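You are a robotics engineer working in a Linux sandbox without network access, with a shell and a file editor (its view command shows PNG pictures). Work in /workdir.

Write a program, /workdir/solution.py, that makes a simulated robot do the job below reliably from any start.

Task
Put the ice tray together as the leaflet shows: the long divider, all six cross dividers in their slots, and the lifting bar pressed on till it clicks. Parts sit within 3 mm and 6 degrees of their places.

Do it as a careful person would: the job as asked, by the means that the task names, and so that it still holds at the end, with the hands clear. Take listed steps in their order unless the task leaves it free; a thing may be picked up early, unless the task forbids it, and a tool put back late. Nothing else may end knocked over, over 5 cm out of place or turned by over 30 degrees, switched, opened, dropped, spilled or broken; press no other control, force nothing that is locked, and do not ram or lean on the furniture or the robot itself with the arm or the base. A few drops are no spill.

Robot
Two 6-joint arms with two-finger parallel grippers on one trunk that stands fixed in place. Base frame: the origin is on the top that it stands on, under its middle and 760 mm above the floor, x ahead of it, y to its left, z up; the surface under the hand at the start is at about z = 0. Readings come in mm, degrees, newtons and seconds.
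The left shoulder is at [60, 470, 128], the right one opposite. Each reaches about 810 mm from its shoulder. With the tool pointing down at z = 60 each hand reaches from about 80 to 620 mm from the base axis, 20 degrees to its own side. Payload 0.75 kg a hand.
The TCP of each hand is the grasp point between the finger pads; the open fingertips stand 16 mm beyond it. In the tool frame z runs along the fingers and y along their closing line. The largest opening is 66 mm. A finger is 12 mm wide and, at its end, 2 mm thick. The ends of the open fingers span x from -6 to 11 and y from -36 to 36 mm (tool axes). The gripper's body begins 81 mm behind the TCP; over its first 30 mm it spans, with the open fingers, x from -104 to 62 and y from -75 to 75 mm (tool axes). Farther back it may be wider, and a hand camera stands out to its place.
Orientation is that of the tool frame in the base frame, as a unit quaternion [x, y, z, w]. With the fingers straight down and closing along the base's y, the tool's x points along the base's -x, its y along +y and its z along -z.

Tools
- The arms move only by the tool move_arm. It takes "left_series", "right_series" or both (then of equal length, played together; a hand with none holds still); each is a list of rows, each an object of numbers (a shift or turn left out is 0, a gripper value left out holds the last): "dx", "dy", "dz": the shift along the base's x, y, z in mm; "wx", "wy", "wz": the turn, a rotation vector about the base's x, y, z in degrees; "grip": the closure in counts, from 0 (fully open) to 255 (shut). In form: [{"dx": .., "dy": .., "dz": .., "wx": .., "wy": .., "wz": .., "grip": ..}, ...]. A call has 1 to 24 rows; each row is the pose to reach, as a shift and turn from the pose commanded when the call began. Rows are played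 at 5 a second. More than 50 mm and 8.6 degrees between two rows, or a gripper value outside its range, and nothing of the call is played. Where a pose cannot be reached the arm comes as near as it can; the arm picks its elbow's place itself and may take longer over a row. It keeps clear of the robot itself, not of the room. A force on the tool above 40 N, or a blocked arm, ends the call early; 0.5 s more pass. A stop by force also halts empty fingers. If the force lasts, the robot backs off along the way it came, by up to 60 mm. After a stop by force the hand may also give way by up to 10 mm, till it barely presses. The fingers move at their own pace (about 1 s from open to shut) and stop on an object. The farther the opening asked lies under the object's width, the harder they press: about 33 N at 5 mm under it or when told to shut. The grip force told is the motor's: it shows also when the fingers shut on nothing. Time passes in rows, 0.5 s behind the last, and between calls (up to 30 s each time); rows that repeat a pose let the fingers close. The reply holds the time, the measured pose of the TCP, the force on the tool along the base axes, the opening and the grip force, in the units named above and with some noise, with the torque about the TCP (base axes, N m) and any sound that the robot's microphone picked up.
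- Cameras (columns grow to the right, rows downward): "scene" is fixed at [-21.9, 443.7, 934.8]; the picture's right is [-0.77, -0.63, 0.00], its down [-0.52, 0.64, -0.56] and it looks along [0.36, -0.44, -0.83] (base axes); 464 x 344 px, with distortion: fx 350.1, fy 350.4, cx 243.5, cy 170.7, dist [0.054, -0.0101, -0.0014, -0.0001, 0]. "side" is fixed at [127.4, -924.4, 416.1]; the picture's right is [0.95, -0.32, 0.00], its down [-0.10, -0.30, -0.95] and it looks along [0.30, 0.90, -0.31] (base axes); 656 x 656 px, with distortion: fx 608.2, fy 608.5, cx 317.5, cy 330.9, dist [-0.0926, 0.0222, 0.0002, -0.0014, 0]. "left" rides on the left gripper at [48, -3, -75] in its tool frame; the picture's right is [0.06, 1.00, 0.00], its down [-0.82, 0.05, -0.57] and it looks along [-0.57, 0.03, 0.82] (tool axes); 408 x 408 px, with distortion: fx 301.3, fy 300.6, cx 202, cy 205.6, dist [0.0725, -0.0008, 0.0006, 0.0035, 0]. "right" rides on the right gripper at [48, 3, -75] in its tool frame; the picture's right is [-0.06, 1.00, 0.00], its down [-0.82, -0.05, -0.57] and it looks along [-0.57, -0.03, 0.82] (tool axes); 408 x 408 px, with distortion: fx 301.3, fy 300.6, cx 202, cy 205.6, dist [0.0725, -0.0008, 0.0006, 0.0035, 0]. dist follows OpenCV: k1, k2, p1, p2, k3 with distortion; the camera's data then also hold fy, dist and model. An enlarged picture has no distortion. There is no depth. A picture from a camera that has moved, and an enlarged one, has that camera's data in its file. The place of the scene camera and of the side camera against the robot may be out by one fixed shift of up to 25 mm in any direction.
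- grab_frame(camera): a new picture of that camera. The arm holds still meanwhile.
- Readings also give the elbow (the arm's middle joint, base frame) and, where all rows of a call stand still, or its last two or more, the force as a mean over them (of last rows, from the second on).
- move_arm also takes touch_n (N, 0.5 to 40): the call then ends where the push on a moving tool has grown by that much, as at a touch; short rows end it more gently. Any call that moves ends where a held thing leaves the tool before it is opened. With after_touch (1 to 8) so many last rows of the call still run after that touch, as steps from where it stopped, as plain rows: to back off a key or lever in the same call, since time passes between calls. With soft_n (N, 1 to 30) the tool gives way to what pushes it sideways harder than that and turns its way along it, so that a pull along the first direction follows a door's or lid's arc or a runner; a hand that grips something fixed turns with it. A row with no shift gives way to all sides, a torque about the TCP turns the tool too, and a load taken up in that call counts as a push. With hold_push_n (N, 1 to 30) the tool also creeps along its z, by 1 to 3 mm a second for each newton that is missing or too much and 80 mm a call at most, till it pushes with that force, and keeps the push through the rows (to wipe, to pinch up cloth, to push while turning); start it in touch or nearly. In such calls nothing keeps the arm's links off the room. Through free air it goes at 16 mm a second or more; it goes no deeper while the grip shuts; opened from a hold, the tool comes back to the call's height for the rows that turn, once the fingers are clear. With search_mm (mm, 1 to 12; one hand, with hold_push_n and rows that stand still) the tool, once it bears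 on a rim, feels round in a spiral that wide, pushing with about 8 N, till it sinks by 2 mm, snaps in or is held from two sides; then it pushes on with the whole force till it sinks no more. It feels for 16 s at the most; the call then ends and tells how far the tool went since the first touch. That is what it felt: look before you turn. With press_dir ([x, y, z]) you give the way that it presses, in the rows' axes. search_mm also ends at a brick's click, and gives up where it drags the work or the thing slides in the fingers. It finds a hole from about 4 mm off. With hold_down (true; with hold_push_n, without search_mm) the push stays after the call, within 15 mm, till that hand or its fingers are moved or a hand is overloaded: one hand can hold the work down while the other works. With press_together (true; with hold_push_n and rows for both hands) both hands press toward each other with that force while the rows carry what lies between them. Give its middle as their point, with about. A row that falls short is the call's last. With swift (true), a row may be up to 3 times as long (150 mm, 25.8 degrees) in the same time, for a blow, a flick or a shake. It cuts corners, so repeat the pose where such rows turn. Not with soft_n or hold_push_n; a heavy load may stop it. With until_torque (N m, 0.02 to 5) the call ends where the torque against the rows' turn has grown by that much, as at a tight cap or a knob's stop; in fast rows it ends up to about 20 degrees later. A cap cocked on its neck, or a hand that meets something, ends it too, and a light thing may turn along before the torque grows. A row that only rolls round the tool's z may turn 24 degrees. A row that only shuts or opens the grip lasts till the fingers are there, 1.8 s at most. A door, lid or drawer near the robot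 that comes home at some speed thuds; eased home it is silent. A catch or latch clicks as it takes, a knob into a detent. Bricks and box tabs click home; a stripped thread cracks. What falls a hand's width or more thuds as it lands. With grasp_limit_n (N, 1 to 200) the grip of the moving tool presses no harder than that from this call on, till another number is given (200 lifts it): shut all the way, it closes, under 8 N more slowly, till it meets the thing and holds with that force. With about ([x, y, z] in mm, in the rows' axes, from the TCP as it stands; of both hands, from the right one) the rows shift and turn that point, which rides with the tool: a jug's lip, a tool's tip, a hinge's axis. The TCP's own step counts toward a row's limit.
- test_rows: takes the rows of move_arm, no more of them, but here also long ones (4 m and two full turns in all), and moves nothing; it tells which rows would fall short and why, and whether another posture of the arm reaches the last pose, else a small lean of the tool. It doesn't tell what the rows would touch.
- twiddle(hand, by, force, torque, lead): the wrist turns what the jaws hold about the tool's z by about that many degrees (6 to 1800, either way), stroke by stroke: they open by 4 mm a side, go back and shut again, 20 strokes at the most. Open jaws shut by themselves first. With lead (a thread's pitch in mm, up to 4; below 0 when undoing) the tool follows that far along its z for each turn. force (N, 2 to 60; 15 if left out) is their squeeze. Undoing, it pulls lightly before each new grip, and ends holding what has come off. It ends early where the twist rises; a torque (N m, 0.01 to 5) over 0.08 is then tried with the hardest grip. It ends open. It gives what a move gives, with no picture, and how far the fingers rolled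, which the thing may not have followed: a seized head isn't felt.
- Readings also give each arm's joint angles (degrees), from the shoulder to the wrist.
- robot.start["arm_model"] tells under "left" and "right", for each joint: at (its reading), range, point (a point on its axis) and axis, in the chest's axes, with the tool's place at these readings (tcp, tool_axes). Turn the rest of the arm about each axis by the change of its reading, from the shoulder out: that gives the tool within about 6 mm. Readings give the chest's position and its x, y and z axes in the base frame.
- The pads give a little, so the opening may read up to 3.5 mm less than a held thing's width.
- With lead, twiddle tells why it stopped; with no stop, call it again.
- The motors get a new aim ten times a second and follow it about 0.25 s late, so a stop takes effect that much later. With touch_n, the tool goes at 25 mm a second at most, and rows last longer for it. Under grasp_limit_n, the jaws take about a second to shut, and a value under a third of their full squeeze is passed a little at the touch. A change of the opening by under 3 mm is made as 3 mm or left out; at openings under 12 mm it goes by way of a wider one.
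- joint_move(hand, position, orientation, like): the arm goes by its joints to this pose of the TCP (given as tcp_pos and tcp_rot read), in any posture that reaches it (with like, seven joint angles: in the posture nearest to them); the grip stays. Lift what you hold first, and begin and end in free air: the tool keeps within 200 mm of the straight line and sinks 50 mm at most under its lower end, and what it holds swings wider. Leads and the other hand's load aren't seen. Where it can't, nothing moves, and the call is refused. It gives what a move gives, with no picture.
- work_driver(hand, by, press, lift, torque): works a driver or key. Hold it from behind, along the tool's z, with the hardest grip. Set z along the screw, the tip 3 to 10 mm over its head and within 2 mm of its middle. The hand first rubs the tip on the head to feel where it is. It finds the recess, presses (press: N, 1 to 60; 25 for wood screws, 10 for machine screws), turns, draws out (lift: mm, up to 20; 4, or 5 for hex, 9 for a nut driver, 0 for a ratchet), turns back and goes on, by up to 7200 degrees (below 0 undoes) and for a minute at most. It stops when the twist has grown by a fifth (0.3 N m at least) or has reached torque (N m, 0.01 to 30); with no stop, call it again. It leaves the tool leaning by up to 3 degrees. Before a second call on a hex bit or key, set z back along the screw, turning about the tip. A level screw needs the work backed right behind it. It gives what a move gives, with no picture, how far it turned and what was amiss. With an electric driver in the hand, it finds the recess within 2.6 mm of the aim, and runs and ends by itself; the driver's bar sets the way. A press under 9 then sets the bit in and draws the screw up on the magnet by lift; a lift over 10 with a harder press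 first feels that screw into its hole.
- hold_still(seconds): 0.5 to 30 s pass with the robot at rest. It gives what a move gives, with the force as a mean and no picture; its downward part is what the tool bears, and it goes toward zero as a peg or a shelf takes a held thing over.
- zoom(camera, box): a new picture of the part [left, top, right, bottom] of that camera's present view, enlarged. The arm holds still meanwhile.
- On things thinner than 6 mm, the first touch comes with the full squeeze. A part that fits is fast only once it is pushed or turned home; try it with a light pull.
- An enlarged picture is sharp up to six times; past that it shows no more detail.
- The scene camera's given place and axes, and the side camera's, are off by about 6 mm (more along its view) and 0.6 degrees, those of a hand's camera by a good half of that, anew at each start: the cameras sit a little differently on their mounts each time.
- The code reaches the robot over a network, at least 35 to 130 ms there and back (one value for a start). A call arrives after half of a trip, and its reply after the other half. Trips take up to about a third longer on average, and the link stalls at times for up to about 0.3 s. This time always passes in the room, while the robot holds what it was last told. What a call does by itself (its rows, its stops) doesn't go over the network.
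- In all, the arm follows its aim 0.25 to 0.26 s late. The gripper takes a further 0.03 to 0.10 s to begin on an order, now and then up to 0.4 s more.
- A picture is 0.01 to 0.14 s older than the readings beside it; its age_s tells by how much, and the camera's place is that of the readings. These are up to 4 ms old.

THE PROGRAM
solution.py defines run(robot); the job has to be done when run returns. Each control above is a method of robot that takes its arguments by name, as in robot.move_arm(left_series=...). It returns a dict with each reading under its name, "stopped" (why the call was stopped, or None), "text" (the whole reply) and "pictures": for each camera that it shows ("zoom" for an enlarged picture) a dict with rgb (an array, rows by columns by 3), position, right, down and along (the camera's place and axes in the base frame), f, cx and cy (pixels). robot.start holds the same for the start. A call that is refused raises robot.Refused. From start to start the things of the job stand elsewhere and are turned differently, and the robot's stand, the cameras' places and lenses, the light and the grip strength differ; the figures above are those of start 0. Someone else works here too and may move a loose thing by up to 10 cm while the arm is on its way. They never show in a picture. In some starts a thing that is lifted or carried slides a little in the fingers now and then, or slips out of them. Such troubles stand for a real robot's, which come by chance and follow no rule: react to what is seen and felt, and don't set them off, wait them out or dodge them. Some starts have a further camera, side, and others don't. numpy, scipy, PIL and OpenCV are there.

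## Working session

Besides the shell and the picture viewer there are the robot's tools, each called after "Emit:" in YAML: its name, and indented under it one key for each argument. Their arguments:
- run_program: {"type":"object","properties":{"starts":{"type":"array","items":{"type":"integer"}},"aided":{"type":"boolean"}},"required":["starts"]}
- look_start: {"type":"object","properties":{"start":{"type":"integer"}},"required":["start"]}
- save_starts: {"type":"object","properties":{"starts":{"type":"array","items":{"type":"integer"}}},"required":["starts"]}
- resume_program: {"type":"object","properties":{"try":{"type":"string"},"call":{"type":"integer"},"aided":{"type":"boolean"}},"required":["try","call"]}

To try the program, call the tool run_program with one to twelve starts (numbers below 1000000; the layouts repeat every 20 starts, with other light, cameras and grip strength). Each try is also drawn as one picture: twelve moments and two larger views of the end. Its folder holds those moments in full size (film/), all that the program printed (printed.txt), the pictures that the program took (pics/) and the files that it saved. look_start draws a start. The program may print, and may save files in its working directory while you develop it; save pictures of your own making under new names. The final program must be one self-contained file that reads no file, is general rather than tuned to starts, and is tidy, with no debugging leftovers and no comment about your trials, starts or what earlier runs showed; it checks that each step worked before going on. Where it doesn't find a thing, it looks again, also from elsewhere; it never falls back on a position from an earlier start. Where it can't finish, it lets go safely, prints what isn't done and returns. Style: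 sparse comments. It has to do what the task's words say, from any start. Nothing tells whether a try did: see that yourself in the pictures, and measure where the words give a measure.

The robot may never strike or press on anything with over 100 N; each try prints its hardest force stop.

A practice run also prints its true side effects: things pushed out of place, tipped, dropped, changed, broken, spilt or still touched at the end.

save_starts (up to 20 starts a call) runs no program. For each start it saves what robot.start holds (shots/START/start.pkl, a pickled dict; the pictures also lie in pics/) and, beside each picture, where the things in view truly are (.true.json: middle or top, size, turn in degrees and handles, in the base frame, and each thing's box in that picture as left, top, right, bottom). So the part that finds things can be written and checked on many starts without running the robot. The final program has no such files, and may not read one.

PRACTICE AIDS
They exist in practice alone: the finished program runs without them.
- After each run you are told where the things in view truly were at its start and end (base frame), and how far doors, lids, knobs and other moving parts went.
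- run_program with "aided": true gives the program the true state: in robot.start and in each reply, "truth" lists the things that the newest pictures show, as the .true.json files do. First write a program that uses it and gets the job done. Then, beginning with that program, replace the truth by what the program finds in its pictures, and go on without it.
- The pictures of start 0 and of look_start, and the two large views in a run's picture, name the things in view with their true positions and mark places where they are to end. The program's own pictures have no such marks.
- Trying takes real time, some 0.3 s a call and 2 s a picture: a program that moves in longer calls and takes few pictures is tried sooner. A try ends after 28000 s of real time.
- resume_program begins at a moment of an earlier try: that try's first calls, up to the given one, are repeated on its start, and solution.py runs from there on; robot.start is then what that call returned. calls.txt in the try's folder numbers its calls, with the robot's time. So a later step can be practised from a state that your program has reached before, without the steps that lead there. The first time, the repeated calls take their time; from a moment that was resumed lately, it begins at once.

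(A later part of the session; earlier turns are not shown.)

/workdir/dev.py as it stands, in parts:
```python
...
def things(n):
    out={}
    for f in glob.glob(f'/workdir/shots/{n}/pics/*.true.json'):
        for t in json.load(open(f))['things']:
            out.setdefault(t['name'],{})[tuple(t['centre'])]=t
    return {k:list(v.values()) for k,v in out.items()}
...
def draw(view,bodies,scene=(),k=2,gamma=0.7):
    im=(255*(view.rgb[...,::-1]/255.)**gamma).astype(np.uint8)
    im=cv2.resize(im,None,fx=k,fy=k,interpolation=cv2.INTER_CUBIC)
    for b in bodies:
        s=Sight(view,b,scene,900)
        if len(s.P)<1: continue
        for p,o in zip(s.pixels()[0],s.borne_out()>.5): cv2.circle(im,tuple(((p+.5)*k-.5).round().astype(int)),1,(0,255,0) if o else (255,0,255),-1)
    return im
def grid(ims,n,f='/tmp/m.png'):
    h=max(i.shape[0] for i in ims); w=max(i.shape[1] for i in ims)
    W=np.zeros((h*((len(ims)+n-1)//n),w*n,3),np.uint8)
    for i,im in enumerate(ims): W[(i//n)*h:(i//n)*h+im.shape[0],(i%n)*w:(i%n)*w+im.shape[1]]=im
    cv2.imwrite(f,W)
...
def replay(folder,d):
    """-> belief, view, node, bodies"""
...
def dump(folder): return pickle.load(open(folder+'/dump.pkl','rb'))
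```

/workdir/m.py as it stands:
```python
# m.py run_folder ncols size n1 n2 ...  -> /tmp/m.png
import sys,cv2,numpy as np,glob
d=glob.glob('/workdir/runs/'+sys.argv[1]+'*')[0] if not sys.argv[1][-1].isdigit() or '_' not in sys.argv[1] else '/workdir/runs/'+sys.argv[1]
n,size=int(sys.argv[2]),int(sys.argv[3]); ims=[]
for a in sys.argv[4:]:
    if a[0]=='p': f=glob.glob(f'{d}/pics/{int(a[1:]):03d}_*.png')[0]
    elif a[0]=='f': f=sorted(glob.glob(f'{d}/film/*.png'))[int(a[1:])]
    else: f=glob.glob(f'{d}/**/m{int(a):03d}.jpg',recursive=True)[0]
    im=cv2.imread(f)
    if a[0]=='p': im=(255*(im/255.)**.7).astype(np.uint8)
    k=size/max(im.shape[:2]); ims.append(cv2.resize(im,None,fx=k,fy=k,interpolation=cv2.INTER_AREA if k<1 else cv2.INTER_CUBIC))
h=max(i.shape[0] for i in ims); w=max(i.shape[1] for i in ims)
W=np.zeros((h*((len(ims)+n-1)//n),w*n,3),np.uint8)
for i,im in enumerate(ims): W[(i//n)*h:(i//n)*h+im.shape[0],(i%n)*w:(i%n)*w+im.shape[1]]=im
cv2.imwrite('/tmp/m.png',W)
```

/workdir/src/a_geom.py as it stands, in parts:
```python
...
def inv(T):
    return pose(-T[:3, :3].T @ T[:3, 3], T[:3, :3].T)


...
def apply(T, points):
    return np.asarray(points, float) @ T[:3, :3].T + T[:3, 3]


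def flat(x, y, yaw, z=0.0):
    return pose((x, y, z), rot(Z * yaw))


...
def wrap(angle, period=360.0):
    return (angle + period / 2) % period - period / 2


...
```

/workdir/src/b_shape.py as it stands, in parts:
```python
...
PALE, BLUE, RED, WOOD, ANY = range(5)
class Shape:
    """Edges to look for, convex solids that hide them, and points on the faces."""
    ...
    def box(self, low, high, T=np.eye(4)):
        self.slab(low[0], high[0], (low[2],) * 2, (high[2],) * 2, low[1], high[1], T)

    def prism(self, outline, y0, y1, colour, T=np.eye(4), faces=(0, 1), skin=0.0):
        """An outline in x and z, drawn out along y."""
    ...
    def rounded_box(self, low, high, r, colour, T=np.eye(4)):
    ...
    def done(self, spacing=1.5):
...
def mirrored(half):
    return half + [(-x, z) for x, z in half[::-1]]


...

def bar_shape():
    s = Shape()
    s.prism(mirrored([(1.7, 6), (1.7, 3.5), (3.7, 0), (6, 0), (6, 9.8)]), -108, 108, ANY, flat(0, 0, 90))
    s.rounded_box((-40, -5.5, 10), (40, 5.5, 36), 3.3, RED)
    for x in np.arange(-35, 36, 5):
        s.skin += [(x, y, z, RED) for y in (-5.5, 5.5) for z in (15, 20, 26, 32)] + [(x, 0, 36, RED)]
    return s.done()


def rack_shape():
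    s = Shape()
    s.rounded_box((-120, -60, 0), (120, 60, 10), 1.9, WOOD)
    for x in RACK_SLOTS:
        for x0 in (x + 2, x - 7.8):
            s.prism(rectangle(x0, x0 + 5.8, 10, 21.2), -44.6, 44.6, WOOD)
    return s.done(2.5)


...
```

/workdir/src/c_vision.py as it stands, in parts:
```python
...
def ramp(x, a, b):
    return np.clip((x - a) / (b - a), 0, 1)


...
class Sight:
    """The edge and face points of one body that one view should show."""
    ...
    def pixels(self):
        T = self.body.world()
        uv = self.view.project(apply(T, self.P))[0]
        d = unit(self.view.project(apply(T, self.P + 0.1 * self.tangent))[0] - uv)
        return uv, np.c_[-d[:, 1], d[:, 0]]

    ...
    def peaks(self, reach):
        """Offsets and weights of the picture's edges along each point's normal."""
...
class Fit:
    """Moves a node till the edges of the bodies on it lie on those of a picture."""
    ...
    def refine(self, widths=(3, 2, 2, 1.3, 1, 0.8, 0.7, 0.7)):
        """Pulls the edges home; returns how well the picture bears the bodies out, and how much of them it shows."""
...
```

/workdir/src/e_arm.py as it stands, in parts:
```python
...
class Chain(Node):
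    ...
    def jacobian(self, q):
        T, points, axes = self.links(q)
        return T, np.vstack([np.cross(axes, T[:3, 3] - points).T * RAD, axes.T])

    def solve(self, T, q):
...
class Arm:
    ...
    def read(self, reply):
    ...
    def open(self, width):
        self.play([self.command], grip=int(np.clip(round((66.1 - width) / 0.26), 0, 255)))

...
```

```bash
cd /workdir; for d in runs/015_start*; do sed '/pick right lifting/q' $d/log.txt | grep -v ' m[0-9]* ' | cut -c1-110 | grep -v 'watch_from\|at grasp\|held' | tail -n +3; sed -n '/pick right lifting/,$p' $d/log.txt | cut -c1-200 | grep -v '^left\|^chest\| tray  '; done
```

```text
[ 41  54.9] gap 2.4
[ 42  58.0] slid [ 1.5  1.   0.3 -0.1 -0.1  0. ] [ 2.9 -3.9 -3.4]
[ 50  70.4] > pick right long divider
[ 68  92.9] > insert right long divider 
[ 74 101.6] error [ 4.4  2.9 54.2  1.2 -0.8  0.4] [0.2 0.2 0.3 0.2 0.1 0.1]
[ 81 109.2] error [-0.7  0.  37.4  0.2  0.3  0. ] [0.2 0.2 0.2 0.1 0.1 0.1]
[ 83 117.7] down [-0.7 -1.  15.9  0.1  0.3  0.1] [-1.1 -3.5 -0.6]
[ 85 117.7] error [-0.6 -0.2 15.5  0.1  0.6  0. ] [0.2 0.2 0.2 0.1 0.1 0.1]
[ 86 120.9] down [ 0.2 -0.2 -1.1 -0.   0.2 -0. ] [-1.7  0.6 14.4]
[ 88 120.9] error [ 0.  -0.3 -1.1 -0.1  0.1 -0. ] [0.2 0.2 0.2 0.2 0.1 0.1]
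[ 92 127.0] seated [-0.   0.4 -1.1  0.8  0.  -0.1]
[ 94 132.7] > pick left cross divider
[113 159.2] > insert left cross divider 
[120 167.6] error [-0.3 -3.1 57.4  0.3  0.3  0.8] [0.2 0.2 0.3 0.1 0.2 0.1]
[124 172.4] error [-0.   0.4 40.2  0.1 -0.1 -0.1] [0.2 0.2 0.3 0.1 0.2 0.1]
[126 180.9] down [-0.1 -0.  21.6  0.1  0.2 -0.1] [ 2.5 -6.9 -0.1]
[128 180.9] error [-0.2  0.6 22.1 -0.   0.5 -0.1] [0.2 0.2 0.3 0.1 0.2 0.1]
[129 184.7] down [-0.1 -0.5  0.3  0.1  0.4  0. ] [-0.4 -0.4 10.6]
[131 184.7] error [-0.  -0.4 -0.4  0.1  0.1  0. ] [0.3 0.2 0.3 0.1 0.2 0.1]
[135 190.9] seated [-0.2 -0.4 -0.5  0.1 -0.   0.1]
[135 190.9] > pick left cross divider
[149 210.8] > insert left cross divider 
[155 217.8] error [-0.2 -1.1 56.9  0.1 -3.6  0.1] [0.2 0.2 0.2 0.1 0.1 0.1]
[158 221.6] error [ 0.3 -0.8 38.7 -0.1 -0.3  0.3] [0.2 0.2 0.2 0.1 0.1 0.1]
[160 230.4] down [ 0.3  0.2 19.4 -0.  -0.1 -0.3] [ 2.3 -3.7 -1.1]
[162 230.4] error [-0.   0.3 19.8 -0.2  0.4 -0.3] [0.2 0.2 0.2 0.1 0.2 0.1]
[163 234.5] down [-1.1 -0.5 -0.3 -0.   0.3 -0.1] [-0.8  0.1  5.6]
[165 234.5] error [-0.2 -0.5 -0.3 -0.1 -0.4 -0.1] [0.3 0.2 0.2 0.1 0.2 0.1]
[169 240.9] seated [-0.2 -0.3 -1.2  0.8  0.2 -0.1]
[171 246.6] > pick right lifting bar
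[171 246.6] > pick right lifting bar
[176 253.1] m086 R board    q=0.65 d=[ 4.2 -2.6  0.9 -0.   0.3  0.6] s=[2.4 2.4 1.7 0.4 0.3 0.7] t=1.1
[178 256.9] m087 R board    q=0.39 d=[ 0.1 -0.8  2.1 -0.1 -0.3 -0.1] s=[0.8 0.8 0.8 0.2 0.2 0.2] t=1.0
[178 256.9] m088 R lifting  q=0.34 d=[-3.3  0.2 -1.7  1.   0.4  0.4] s=[1.7 0.8 0.8 1.5 0.2 0.3] t=0.6
[180 259.8] m089 R board    q=0.42 d=[ 0.  -0.6  2.3 -0.  -0.3 -0.1] s=[0.9 0.8 0.8 0.2 0.2 0.2] t=1.1
[180 259.8] m090 R lifting  q=0.41 d=[-2.4 -0.6  0.4 -0.3 -0.4 -0.2] s=[1.7 0.9 0.8 1.5 0.2 0.4] t=0.6
[182 264.1] at grasp [-0.2 -0.9  0.7 -0.3 -0.  -0.1]
[184 266.5] held [-0.3 -0.7  2.1  0.1  0.  -0.1] 10.8
[187 269.4] m091 R lifting  q=0.67 d=[-1.6  0.3  2.3  0.2 -0.8 -0.1] s=[1.5 0.3 1.5 0.4 1.  0.3] t=0.8
[187 269.4] > insert right lifting bar 
[191 277.0] m093 L lifting  q=0.58 d=[ 1.8 -2.  -4.4  3.2  0.4  0.5] s=[3.1 3.1 4.3 0.5 1.6 0.5] t=1.0
[192 277.0] m095 R lifting  q=0.72 d=[ 1.   0.2  2.3 -0.6 -0.3  0. ] s=[0.4 0.2 0.5 0.2 0.2 0.1] t=0.8
[192 277.0] error [ 2.5 -0.8 36.1  1.3 -0.1  0.1] [0.2 0.2 0.3 0.2 0.1 0.1]
[197 285.4] m097 L lifting  q=0.78 d=[-0.6 -0.4 -0.   1.9  0.6  0.5] s=[1.6 0.7 2.6 0.3 1.5 0.2] t=0.8
[198 285.4] m099 R lifting  q=0.72 d=[ 0.5  0.1  1.6 -0.7 -0.4 -0.1] s=[0.4 0.1 0.4 0.2 0.2 0.1] t=0.9
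[198 285.4] error [ 0.8  0.3 24.8  0.4 -0.1 -0. ] [0.2 0.2 0.2 0.2 0.1 0.1]
[200 292.9] m101 L lifting  q=0.86 d=[-0.7 -0.5 -0.   1.6  0.4  0.5] s=[1.6 0.5 2.6 0.3 1.5 0.2] t=0.4
[201 292.9] m103 R lifting  q=0.73 d=[ 0.3  0.1  1.1 -0.6 -0.4 -0.1] s=[0.3 0.1 0.4 0.2 0.2 0.1] t=0.8
[201 292.9] error [-3.2 -0.5 12.6 -0.2  0.3 -0.1] [0.2 0.2 0.2 0.2 0.1 0.1]
[207 301.6] m105 L lifting  q=0.85 d=[-0.7 -0.5 -0.2  1.8  0.2  0.3] s=[1.6 0.6 2.6 0.3 1.5 0.2] t=0.5
[208 301.6] m107 R lifting  q=0.73 d=[ 0.4  0.   1.5 -0.9 -0.1 -0.1] s=[0.3 0.1 0.4 0.2 0.2 0.1] t=0.7
[208 301.6] error [-0.3  0.5  8.2 -0.   0.1 -0.2] [0.2 0.2 0.2 0.2 0.1 0.1]
[210 308.5] m109 L lifting  q=0.78 d=[-0.4 -0.7  0.3  1.5 -0.6 -0.6] s=[1.5 0.4 2.5 0.3 1.5 0.2] t=0.8
[211 308.5] m111 R lifting  q=0.72 d=[ 0.5  0.1  1.1 -0.6  0.1  0.1] s=[0.3 0.1 0.4 0.2 0.2 0.1] t=0.7
[211 308.5] error [ 0.4  0.2  2.   0.3 -0.3 -0.1] [0.2 0.2 0.2 0.2 0.1 0.1]
[212 314.9] press 10 [-0.7 -1.1  9.2] clock: 314.9
[212 314.9]  -1.1, 9.2]
right_mean force: [-1.04, -1.73, 10.56]
right_moment: [0.04, -0.04, -0.02]
right_finger_gap: 10.8
right_grip_force: 32.5
right_joint angles: [63.9, 35.0, 0.0, 69.3, 0.8, 73.4, 39.8]
right_elbow: [157.1, -272.1, 340.0]
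right joints allow a turn about the tool's z of: [130.0, -210.0]
[213 314.9] m113 L lifting  q=0.80 d=[-0.6 -0.8  0.9  1.2 -1.4 -0.4] s=[1.5 0.4 2.5 0.3 1.5 0.2] t=0.9
[214 314.9] m115 R lifting  q=0.74 d=[ 0.4  0.1  1.  -0.5 -0.1  0.2] s=[0.3 0.1 0.4 0.2 0.2 0.1] t=0.6
[214 314.9] error [-0.7 -0.5  1.  -0.3 -0.4 -0.3] [0.2 0.2 0.2 0.1 0.1 0.1]
[215 321.2] press 18 [ 0.5 -1.  18.5] clock: 321.2
[215 321.2] , -1.0, 18.5]
right_mean force: [-1.16, -1.32, 17.5]
right_moment: [-0.28, 0.16, 0.02]
right_finger_gap: 11.1
right_grip_force: 32.7
right_joint angles: [63.8, 34.8, 0.0, 69.6, 0.8, 72.6, 39.8]
right_elbow: [157.1, -272.1, 340.0]
right joints allow a turn about the tool's z of: [130.0, -210.0]
[216 321.2] m117 L lifting  q=0.82 d=[-0.8 -1.2  0.6  1.4 -0.5 -0.4] s=[1.5 0.4 2.5 0.3 1.5 0.1] t=0.5
[217 321.2] m119 R lifting  q=0.67 d=[ 0.4  0.1  1.1 -0.6 -0.2  0.2] s=[0.3 0.1 0.4 0.2 0.2 0.1] t=0.8
[217 321.2] error [-0.9 -0.7  0.9 -0.7 -0.4 -0.4] [0.2 0.2 0.2 0.1 0.1 0.1]
[218 327.7] SOUND heard: snap
[218 327.7] press 26 [-2.5 -4.9 26.8] clock: 327.7
[218 327.7] ]
right_mean force: [-2.35, -4.26, 24.82]
right_moment: [-0.43, 0.09, 0.0]
right_finger_gap: 11.1
right_grip_force: 33.5
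right_joint angles: [63.9, 34.6, 0.0, 70.2, 0.9, 71.1, 39.8]
right_elbow: [157.0, -273.1, 341.1]
right joints allow a turn about the tool's z of: [130.0, -210.0]
heard: snap
[219 327.7] m121 L lifting  q=0.79 d=[-0.3 -0.4  0.7  1.4 -1.3 -0.5] s=[1.5 0.4 2.5 0.3 1.5 0.1] t=0.9
[220 327.7] m123 R lifting  q=0.70 d=[ 0.   0.   1.5 -0.6 -0.5  0.1] s=[0.3 0.1 0.4 0.2 0.2 0.1] t=0.7
[220 327.7] error [-0.7 -1.   0.  -1.3 -0.9 -0.5] [0.2 0.2 0.2 0.1 0.1 0.1]
[221 334.5] press 30 [-2.1 -5.7 28. ] clock: 334.5
[221 334.5] 1, -5.7, 28.0]
right_mean force: [-2.8, -6.12, 27.28]
right_moment: [-0.35, 0.1, 0.01]
right_finger_gap: 11.4
right_grip_force: 33.1
right_joint angles: [63.8, 34.6, 0.0, 70.9, 0.8, 69.2, 39.7]
right_elbow: [157.0, -273.1, 341.1]
right joints allow a turn about the tool's z of: [130.0, -210.0]
[222 334.5] m125 L lifting  q=0.76 d=[ 1.2  0.1  3.2  1.6 -1.1 -0.3] s=[1.5 0.4 2.5 0.3 1.5 0.2] t=0.8
[223 334.5] m127 R lifting  q=0.69 d=[-0.   0.1  1.8 -0.8 -0.5  0.2] s=[0.3 0.1 0.4 0.2 0.2 0.1] t=0.8
[223 334.5] error [-0.7 -0.7  0.  -2.  -0.9 -0.4] [0.2 0.2 0.2 0.1 0.1 0.1]
[227 342.8] m129 L lifting  q=0.74 d=[-1.9  0.4  4.3  2.1 -1.1 -0.5] s=[0.5 0.5 2.  1.  1.  0.3] t=0.7
[227 342.8] seated [-1.3  0.7  3.9  1.7 -1.  -0.4]
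[227 342.8] tray [283.6   2.3  -0.1] 28.2
[227 342.8] rack [303.3 258.1   0.1] 90.7
[227 342.8] board [ 297.7 -312.4    0.1] -87.9
[227 342.8] left offsets [-0.9  0.4 -0.8  1.5  2.6  2.6]
[227 342.8] right offsets [ 0.6  0.7 -0.5 -0.7  0.8 -3.3]
[227 342.8] cpu 92.763005025
```

```bash
cd /workdir; python3 m.py 015_start17 3 640 87 88 91 93 101 129
```

```text
(no output)
```

View /tmp/m.png

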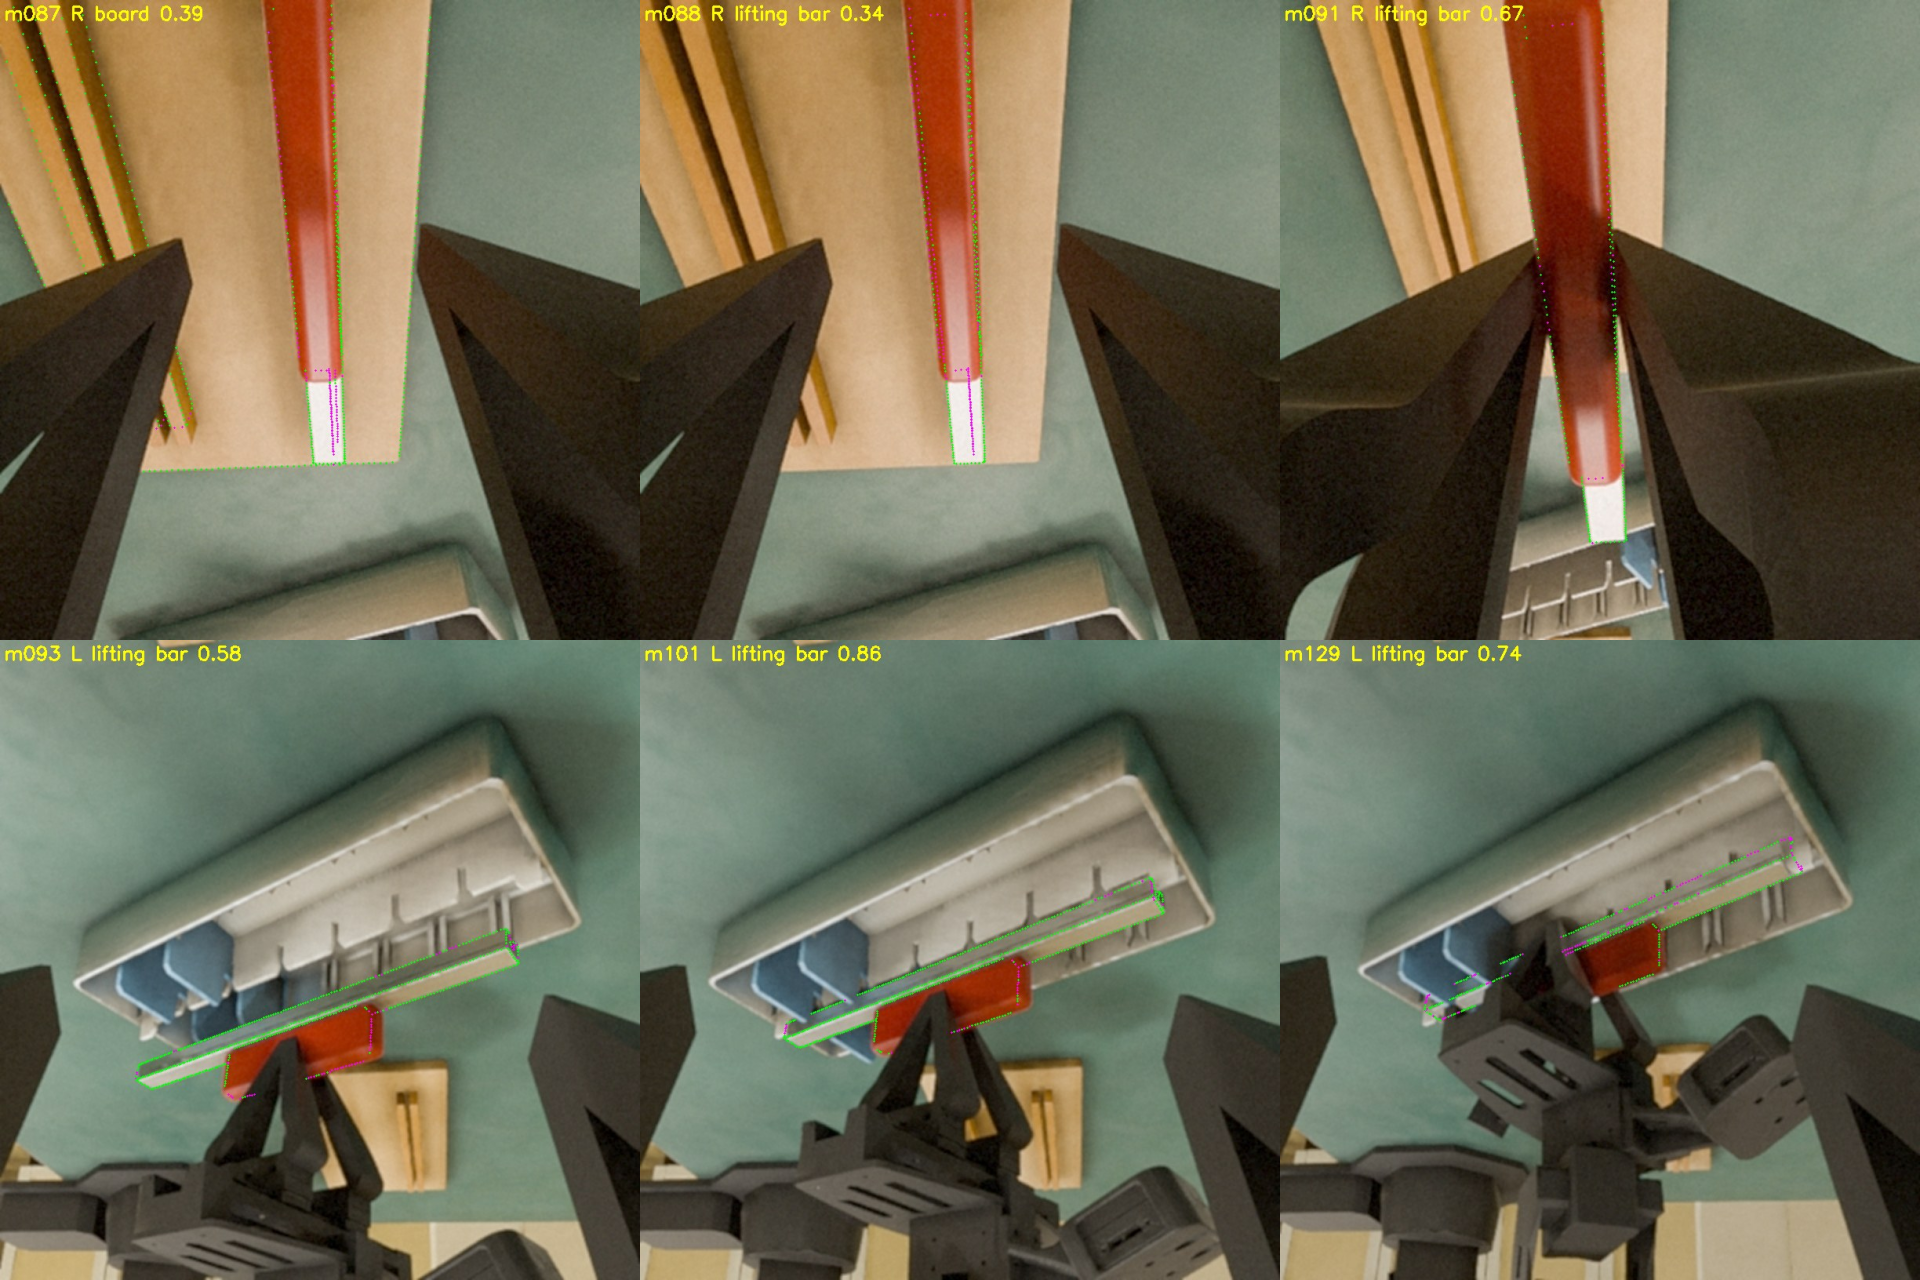

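```bash
cd /workdir; cat > /tmp/b.py <<'E'
exec(open('/workdir/dev.py').read())
def mk(p):
    hl,hw,top,r,bot,L,W,H=p
    s = Shape()
    s.prism(mirrored([(1.7, 6), (1.7, 3.5), (3.7, 0), (W, 0), (W, H)]), -L, L, ANY, flat(0, 0, 90))
    s.box((-L,-W,6),(L,W,H))
    s.rounded_box((-hl, -hw, bot), (hl, hw, top), r, RED)
    for x in np.arange(-35, 36, 5):
        s.skin += [(x, y, z, RED) for y in (-hw, hw) for z in (15, 20, 26, 32)] + [(x, 0, top, RED)]
    return s.done()
F='runs/015_start17'
D=[d for d in dump(F) if d['name']=='lifting bar']
D=[D[i] for i in (0,1,2,3,5,7,9,10,11)]
cases=[replay(F,d) for d in D]
for (b,v,n,bs),d in zip(cases,D): n.T=d['found']
def score(p,keep=False):
    sh=mk(p); out=[]
    for b,v,n,bs in cases:
        bs[0].shape=sh; T=n.T
        f=Fit(v,n,bs,b.scene,np.diag([3,3,3,1.5,1.5,1.5])**2); f.refine((4,3,2,1.3,1,.8,.7,.7))
        s=Sight(v,bs[0],b.scene,600); at,w=s.peaks(3)
        out.append((ramp(w,.1,.4)*np.exp(-.5*(at/1.0)**2)).max(1).mean())
        if not keep: n.T=T
    return np.array(out)
p=np.array([42,6,36,3,10,108,6,9.8]); best=score(p,True); print(best)
for step in (1.5,.7,.3):
  for k in range(8):
    for sg in (1,-1):
        while True:
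            q=p.copy(); q[k]+=sg*step*(0.4 if k in(1,6) else 1); sc=score(q)
            if sc.mean()>best.mean()+1e-3: p,best=q,score(q,True)
            else: break
  np.set_printoptions(precision=2); print(p,best,best.mean(),flush=True)
sh=mk(p)
for b,v,n,bs in cases: bs[0].shape=sh
grid([cv2.resize(draw(v,bs,b.scene),(640,640),interpolation=cv2.INTER_AREA) for b,v,n,bs in [cases[i] for i in (0,2,3,4,5,8)]],3)
E
time python3 /tmp/b.py
```

```text
[0.8 0.7 0.8 0.8 0.8 0.8 0.9 0.9 0.8]
[ 43.5   6.   36.    6.   10.  106.5   6.    9.8] [0.81 0.72 0.89 0.9  0.86 0.9  0.9  0.88 0.83] 0.8561050115049847
[ 43.5   6.   36.    6.   10.  106.5   6.    9.8] [0.81 0.72 0.89 0.9  0.86 0.9  0.9  0.88 0.83] 0.8561050115049847
[ 43.5   6.   36.    6.   10.  106.5   6.    9.8] [0.81 0.72 0.89 0.9  0.86 0.9  0.9  0.88 0.83] 0.8561050115049847
real	1m37.443s
user	3m11.822s
sys	0m0.172s
```

View /tmp/m.png

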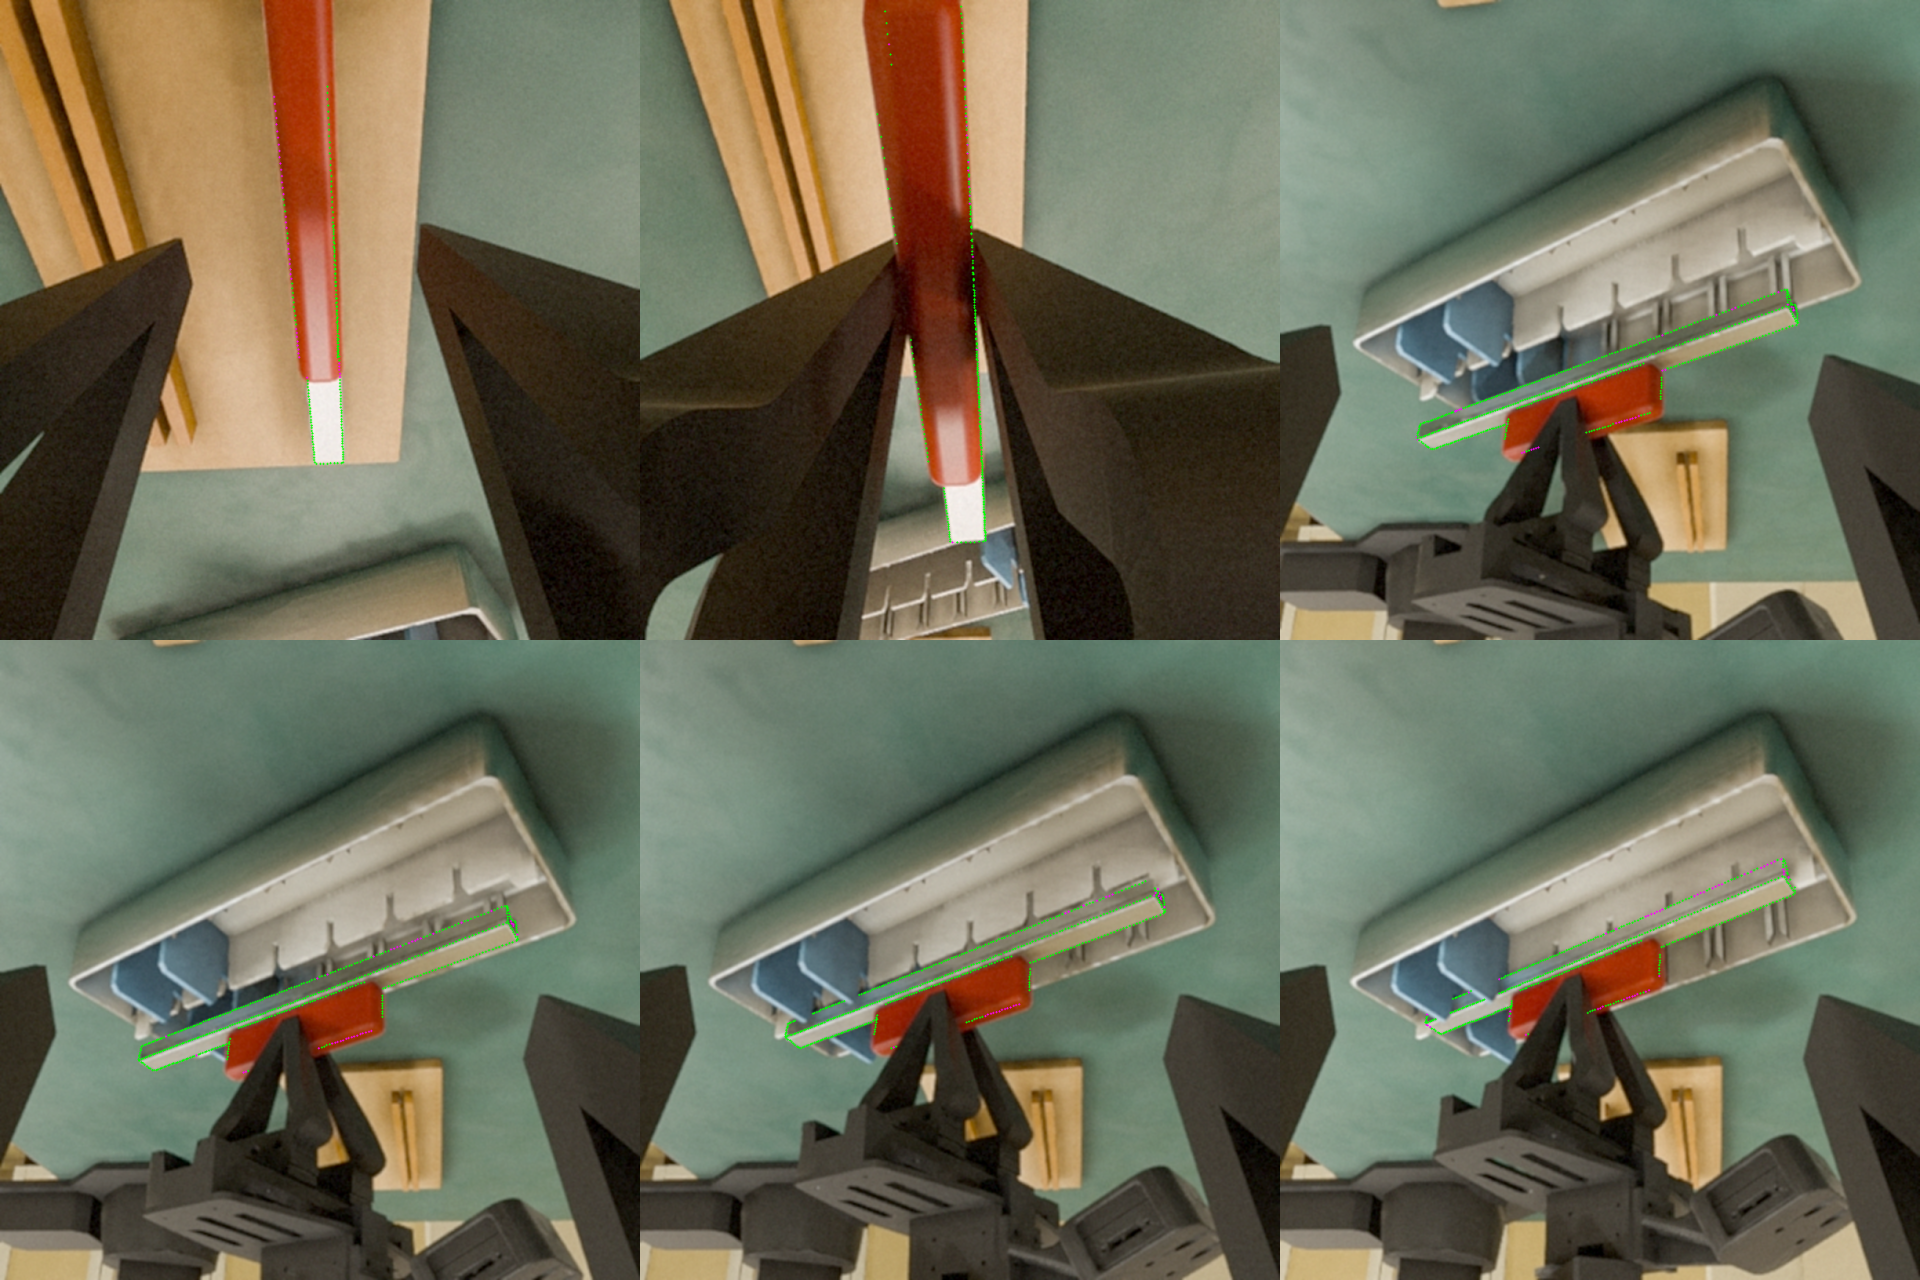

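```bash
cd /workdir; python3 - <<'E'
s=open('/tmp/b.py').read()
a=s.index("p=np.array([42"); b=s.index("sh=mk(p)\nfor b,v")
s=s[:a]+'''np.set_printoptions(precision=2); res=[]
score(np.array([42,6,36,2,10,108,6,9.8]),True)
for r in (1.2,2,2.8):
  for hl in (40,41,42,43,44,45):
    p=np.array([hl,6,36,r,10,108,6,9.8]); sc=score(p); res.append((sc.mean(),p)); print(r,hl,sc,round(sc.mean(),3))
p=max(res,key=lambda r:r[0])[1]
for H in (9,9.5,10,10.5,11):
    q=p.copy(); q[7]=H; q[4]=H; print('H',H,score(q).mean())
for bot in (6,8,9,11):
    q=p.copy(); q[4]=bot; print('bot',bot,score(q).mean())
score(p,True)
'''+s[b:].replace("(0,2,3,4,5,8)]],3)","(0,2,5)]],3)")
open('/tmp/b.py','w').write(s)
E
export OMP_NUM_THREADS=1; time python3 /tmp/b.py
```

```text
1.2 40 [0.76 0.71 0.83 0.8  0.79 0.82 0.81 0.85 0.71] 0.787
1.2 41 [0.77 0.7  0.82 0.79 0.79 0.82 0.81 0.83 0.72] 0.784
1.2 42 [0.76 0.69 0.82 0.8  0.81 0.83 0.81 0.86 0.71] 0.786
1.2 43 [0.78 0.69 0.83 0.79 0.79 0.83 0.82 0.86 0.7 ] 0.787
1.2 44 [0.79 0.68 0.74 0.78 0.79 0.82 0.8  0.86 0.69] 0.772
1.2 45 [0.76 0.67 0.73 0.77 0.78 0.8  0.78 0.86 0.68] 0.759
2 40 [0.76 0.71 0.84 0.79 0.79 0.81 0.82 0.86 0.73] 0.789
2 41 [0.77 0.71 0.71 0.79 0.78 0.81 0.81 0.79 0.73] 0.767
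2 42 [0.77 0.69 0.72 0.79 0.79 0.82 0.8  0.87 0.73] 0.776
2 43 [0.77 0.68 0.74 0.79 0.79 0.82 0.8  0.87 0.72] 0.777
2 44 [0.78 0.68 0.65 0.78 0.78 0.82 0.8  0.87 0.71] 0.762
2 45 [0.79 0.67 0.68 0.77 0.77 0.8  0.79 0.85 0.7 ] 0.758
2.8 40 [0.76 0.7  0.85 0.81 0.81 0.82 0.84 0.84 0.74] 0.797
2.8 41 [0.8  0.69 0.72 0.81 0.8  0.83 0.84 0.87 0.75] 0.791
2.8 42 [0.81 0.68 0.74 0.8  0.81 0.83 0.84 0.87 0.76] 0.793
2.8 43 [0.8  0.68 0.84 0.82 0.82 0.85 0.83 0.87 0.74] 0.806
2.8 44 [0.8  0.68 0.84 0.8  0.8  0.84 0.84 0.87 0.75] 0.802
2.8 45 [0.77 0.68 0.85 0.8  0.79 0.83 0.83 0.87 0.73] 0.794
H 9 0.7915010815048924
H 9.5 0.8008223056930283
H 10 0.7979683160023412
H 10.5 0.7949787881730859
H 11 0.7838417509609102
bot 6 0.8324404960034996
bot 8 0.8303414819609396
bot 9 0.7930066830970928
bot 11 0.8348334622625866
real	0m48.605s
user	0m48.217s
sys	0m0.135s
```

View /tmp/m.png

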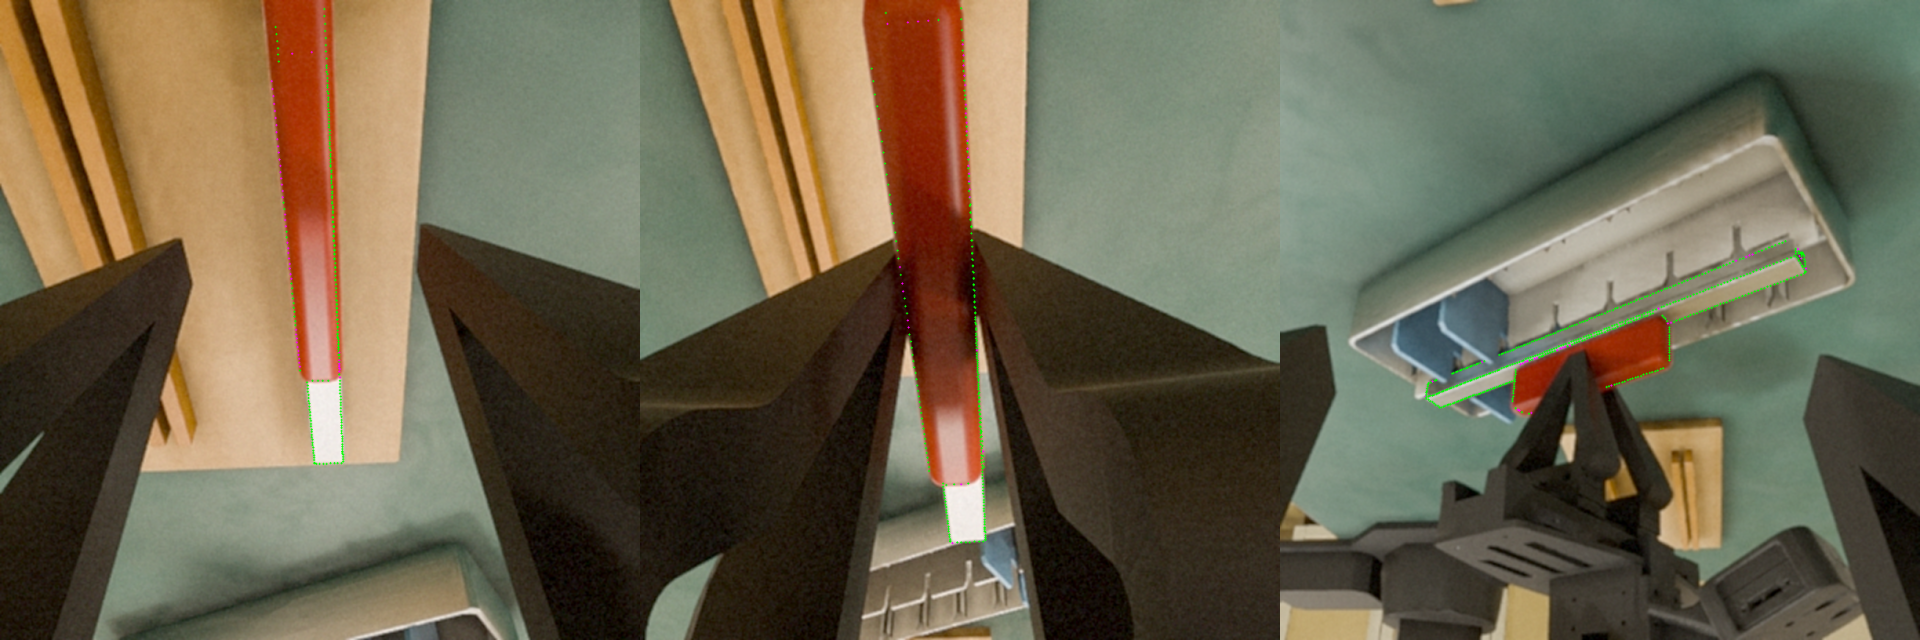

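```bash
cd /workdir; python3 - <<'E'
s=open('/tmp/b.py').read()
a=s.index("np.set_printoptions(precision=2); res")
s=s[:a]+'''np.set_printoptions(precision=2)
p=np.array([43.,6,36,3,8,108,6,9.8])
for it in range(3):
    score(p,True); sh=mk(p); rows=[]; rhs=[]
    H=np.zeros((4,4)); g=np.zeros(4)
    for b,v,n,bs in cases:
        bs[0].shape=sh; s=Sight(v,bs[0],b.scene,900); uv,nr=s.pixels()
        at,w=s.peaks(4); w=w*np.exp(-.5*(at/2)**2); tot=w.sum(1); res=(w*at).sum(1)/np.maximum(tot,1e-9); wt=tot/(tot+.25)
        J=(s.jacobian(n,s.P)*nr[:,:,None]).sum(1); red=s.colour==RED; P=s.P
        K=np.c_[J[:,0]*np.sign(P[:,0])*red*(abs(P[:,0])>p[0]-p[3]-.01), J[:,1]*np.sign(P[:,1])*red, J[:,2]*red*(P[:,2]>p[2]-p[3]-.01), J[:,2]*~red*(P[:,2]<1)]
        A=J.T@(J*wt[:,None])+np.diag([.1,.1,.1,.5,.5,.5])*5; B=J.T@(K*wt[:,None]); C=K.T@(K*wt[:,None])
        H+=C-B.T@np.linalg.solve(A,B); g+=K.T@(wt*res)-B.T@np.linalg.solve(A,J.T@(wt*res))
    d=np.linalg.solve(H,g); print(p,d,np.sqrt(np.diag(np.linalg.inv(H))))
    p[:3]+=d[:3]
print(score(p,True))
'''+s[s.index("sh=mk(p)\nfor b,v"):]
open('/tmp/b.py','w').write(s)
E
export OMP_NUM_THREADS=1; time python3 /tmp/b.py
```

```text
[ 43.    6.   36.    3.    8.  108.    6.    9.8] [ 0.07 -0.12  0.28 -0.6 ] [0.08 0.02 0.12 0.07]
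[ 43.07   5.88  36.28   3.     8.   108.     6.     9.8 ] [ 0.05 -0.03  0.22 -0.71] [0.08 0.02 0.12 0.07]
[ 43.11   5.85  36.5    3.     8.   108.     6.     9.8 ] [-0.   -0.    0.15 -0.75] [0.08 0.02 0.12 0.07]
[0.82 0.67 0.84 0.86 0.86 0.9  0.9  0.88 0.86]
real	0m9.150s
user	0m9.035s
sys	0m0.110s
```

```bash
cd /workdir; python3 - <<'E'
s=open('src/b_shape.py').read()
a=s.index("def bar_shape"); b=s.index("def rack_shape")
s=s[:a]+'''def bar_shape():
    s = Shape()
    s.prism(mirrored([(1.7, 6), (1.7, 3.5), (3.7, 0), (6, 0), (6, 10.2)]), -108, 108, ANY, flat(0, 0, 90))
    s.box((-108, -6, 6), (108, 6, 10.2))
    s.rounded_box((-43, -5.9, 8), (43, 5.9, 36.4), 3, RED)
    for x in np.arange(-38, 39, 5):
        s.skin += [(x, y, z, RED) for y in (-5.9, 5.9) for z in (15, 20, 26, 32)] + [(x, 0, 36.4, RED)]
    return s.done()


'''+s[b:]
open('src/b_shape.py','w').write(s)
E
cat > /tmp/r.py <<'E'
exec(open('/workdir/dev.py').read())
for n in range(40):
    t=things(n)
    if 'lifting bar' not in t or 'drying board' not in t: print(n,'-'); continue
    b=t['drying board'][0]; r=t['lifting bar'][0]; B=flat(*b['centre'][:2],b['yaw'])
    print(n,'board',b['centre'][:2],'bar in board',apply(inv(B),r['centre']),'yaw',wrap(r['yaw']-b['yaw']),'tilt',r['tilt'],r['foot_top_z'],r['size'])
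E
python3 /tmp/r.py | sort -n | awk '$1<20 || ($1>=20 && $0 !~ /tilt 0/)' | cut -c1-140
```

```text
0 board [304.0, -291.0] bar in board [  0. -30.  34.] yaw 0.0 tilt 0 [16.0, 52.0] [216.0, 12.0, 36.0]
1 board [308.0, -310.0] bar in board [ 46. -76.  11.] yaw -180.0 tilt 72 [0.0, 23.0] [216.0, 12.0, 36.0]
2 board [308.0, -310.0] bar in board [-34. -82.  12.] yaw -20.0 tilt 100 [-4.0, 28.0] [216.0, 12.0, 36.0]
3 board [303.0, -314.0] bar in board [ 44.5 -73.6  12. ] yaw -180.0 tilt 70 [0.0, 23.0] [216.0, 12.0, 36.0]
4 board [301.0, -294.0] bar in board [  0.5 -30.   34. ] yaw 0.0 tilt 0 [16.0, 52.0] [216.0, 12.0, 36.0]
5 board [308.0, -310.0] bar in board [  0. -30.  34.] yaw 0.0 tilt 0 [16.0, 52.0] [216.0, 12.0, 36.0]
6 board [308.0, -260.0] bar in board [  0. -30.  34.] yaw 0.0 tilt 0 [16.0, 52.0] [216.0, 12.0, 36.0]
7 board [300.0, -294.0] bar in board [  0. -30.  34.] yaw 0.0 tilt 0 [16.0, 52.0] [216.0, 12.0, 36.0]
8 board [300.0, -322.0] bar in board [ -0.4 -30.1  34. ] yaw 0.0 tilt 0 [16.0, 52.0] [216.0, 12.0, 36.0]
9 board [246.0, -313.0] bar in board [19.8 68.8 13. ] yaw -180.0 tilt 113 [0.0, 25.0] [216.0, 12.0, 36.0]
10 board [303.0, -359.0] bar in board [-11.   3.  22.] yaw 1.0 tilt 69 [10.0, 34.0] [216.0, 12.0, 36.0]
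11 board [298.0, -332.0] bar in board [ 56. -16.  28.] yaw -5.0 tilt 0 [10.0, 46.0] [216.0, 12.0, 36.0]
12 board [308.0, -310.0] bar in board [ 71. -58.  16.] yaw 3.0 tilt 90 [10.0, 22.0] [216.0, 12.0, 36.0]
13 board [308.0, -310.0] bar in board [54. 69. 13.] yaw -180.0 tilt 113 [0.0, 25.0] [216.0, 12.0, 36.0]
14 board [308.0, -310.0] bar in board [ 49. -45.  28.] yaw -168.0 tilt 0 [10.0, 46.0] [216.0, 12.0, 36.0]
15 board [305.0, -314.0] bar in board [  0.5 -30.   34. ] yaw 0.0 tilt 0 [16.0, 52.0] [216.0, 12.0, 36.0]
16 board [299.0, -286.0] bar in board [13.9  2.  16. ] yaw 0.0 tilt 90 [10.0, 22.0] [216.0, 12.0, 36.0]
17 board [299.0, -311.0] bar in board [ -0. -30.  34.] yaw 0.0 tilt 0 [16.0, 52.0] [216.0, 12.0, 36.0]
18 board [301.0, -293.0] bar in board [ -8. -76.  12.] yaw -5.0 tilt 105 [-1.0, 25.0] [216.0, 12.0, 36.0]
19 board [258.0, -310.0] bar in board [ 61. -70.  12.] yaw 0.0 tilt 113 [0.0, 25.0] [216.0, 12.0, 36.0]
21 board [308.0, -310.0] bar in board [ 46. -76.  11.] yaw -180.0 tilt 72 [0.0, 23.0] [216.0, 12.0, 36.0]
22 board [308.0, -310.0] bar in board [-34. -82.  12.] yaw -20.0 tilt 100 [-4.0, 28.0] [216.0, 12.0, 36.0]
23 board [303.0, -314.0] bar in board [ 44.5 -73.6  12. ] yaw -180.0 tilt 70 [0.0, 23.0] [216.0, 12.0, 36.0]
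29 board [246.0, -313.0] bar in board [19.8 68.8 13. ] yaw -180.0 tilt 113 [0.0, 25.0] [216.0, 12.0, 36.0]
30 board [302.0, -359.0] bar in board [-11.   4.  22.] yaw 1.0 tilt 69 [10.0, 34.0] [216.0, 12.0, 36.0]
32 board [308.0, -310.0] bar in board [ 71. -58.  16.] yaw 3.0 tilt 90 [10.0, 22.0] [216.0, 12.0, 36.0]
33 board [308.0, -310.0] bar in board [54. 69. 13.] yaw -180.0 tilt 113 [0.0, 25.0] [216.0, 12.0, 36.0]
36 board [299.0, -286.0] bar in board [13.9  2.  16. ] yaw 0.0 tilt 90 [10.0, 22.0] [216.0, 12.0, 36.0]
38 board [301.0, -293.0] bar in board [ -8. -77.  12.] yaw -5.0 tilt 105 [-1.0, 25.0] [216.0, 12.0, 36.0]
39 board [258.0, -310.0] bar in board [ 61. -70.  12.] yaw 0.0 tilt 113 [0.0, 25.0] [216.0, 12.0, 36.0]
```

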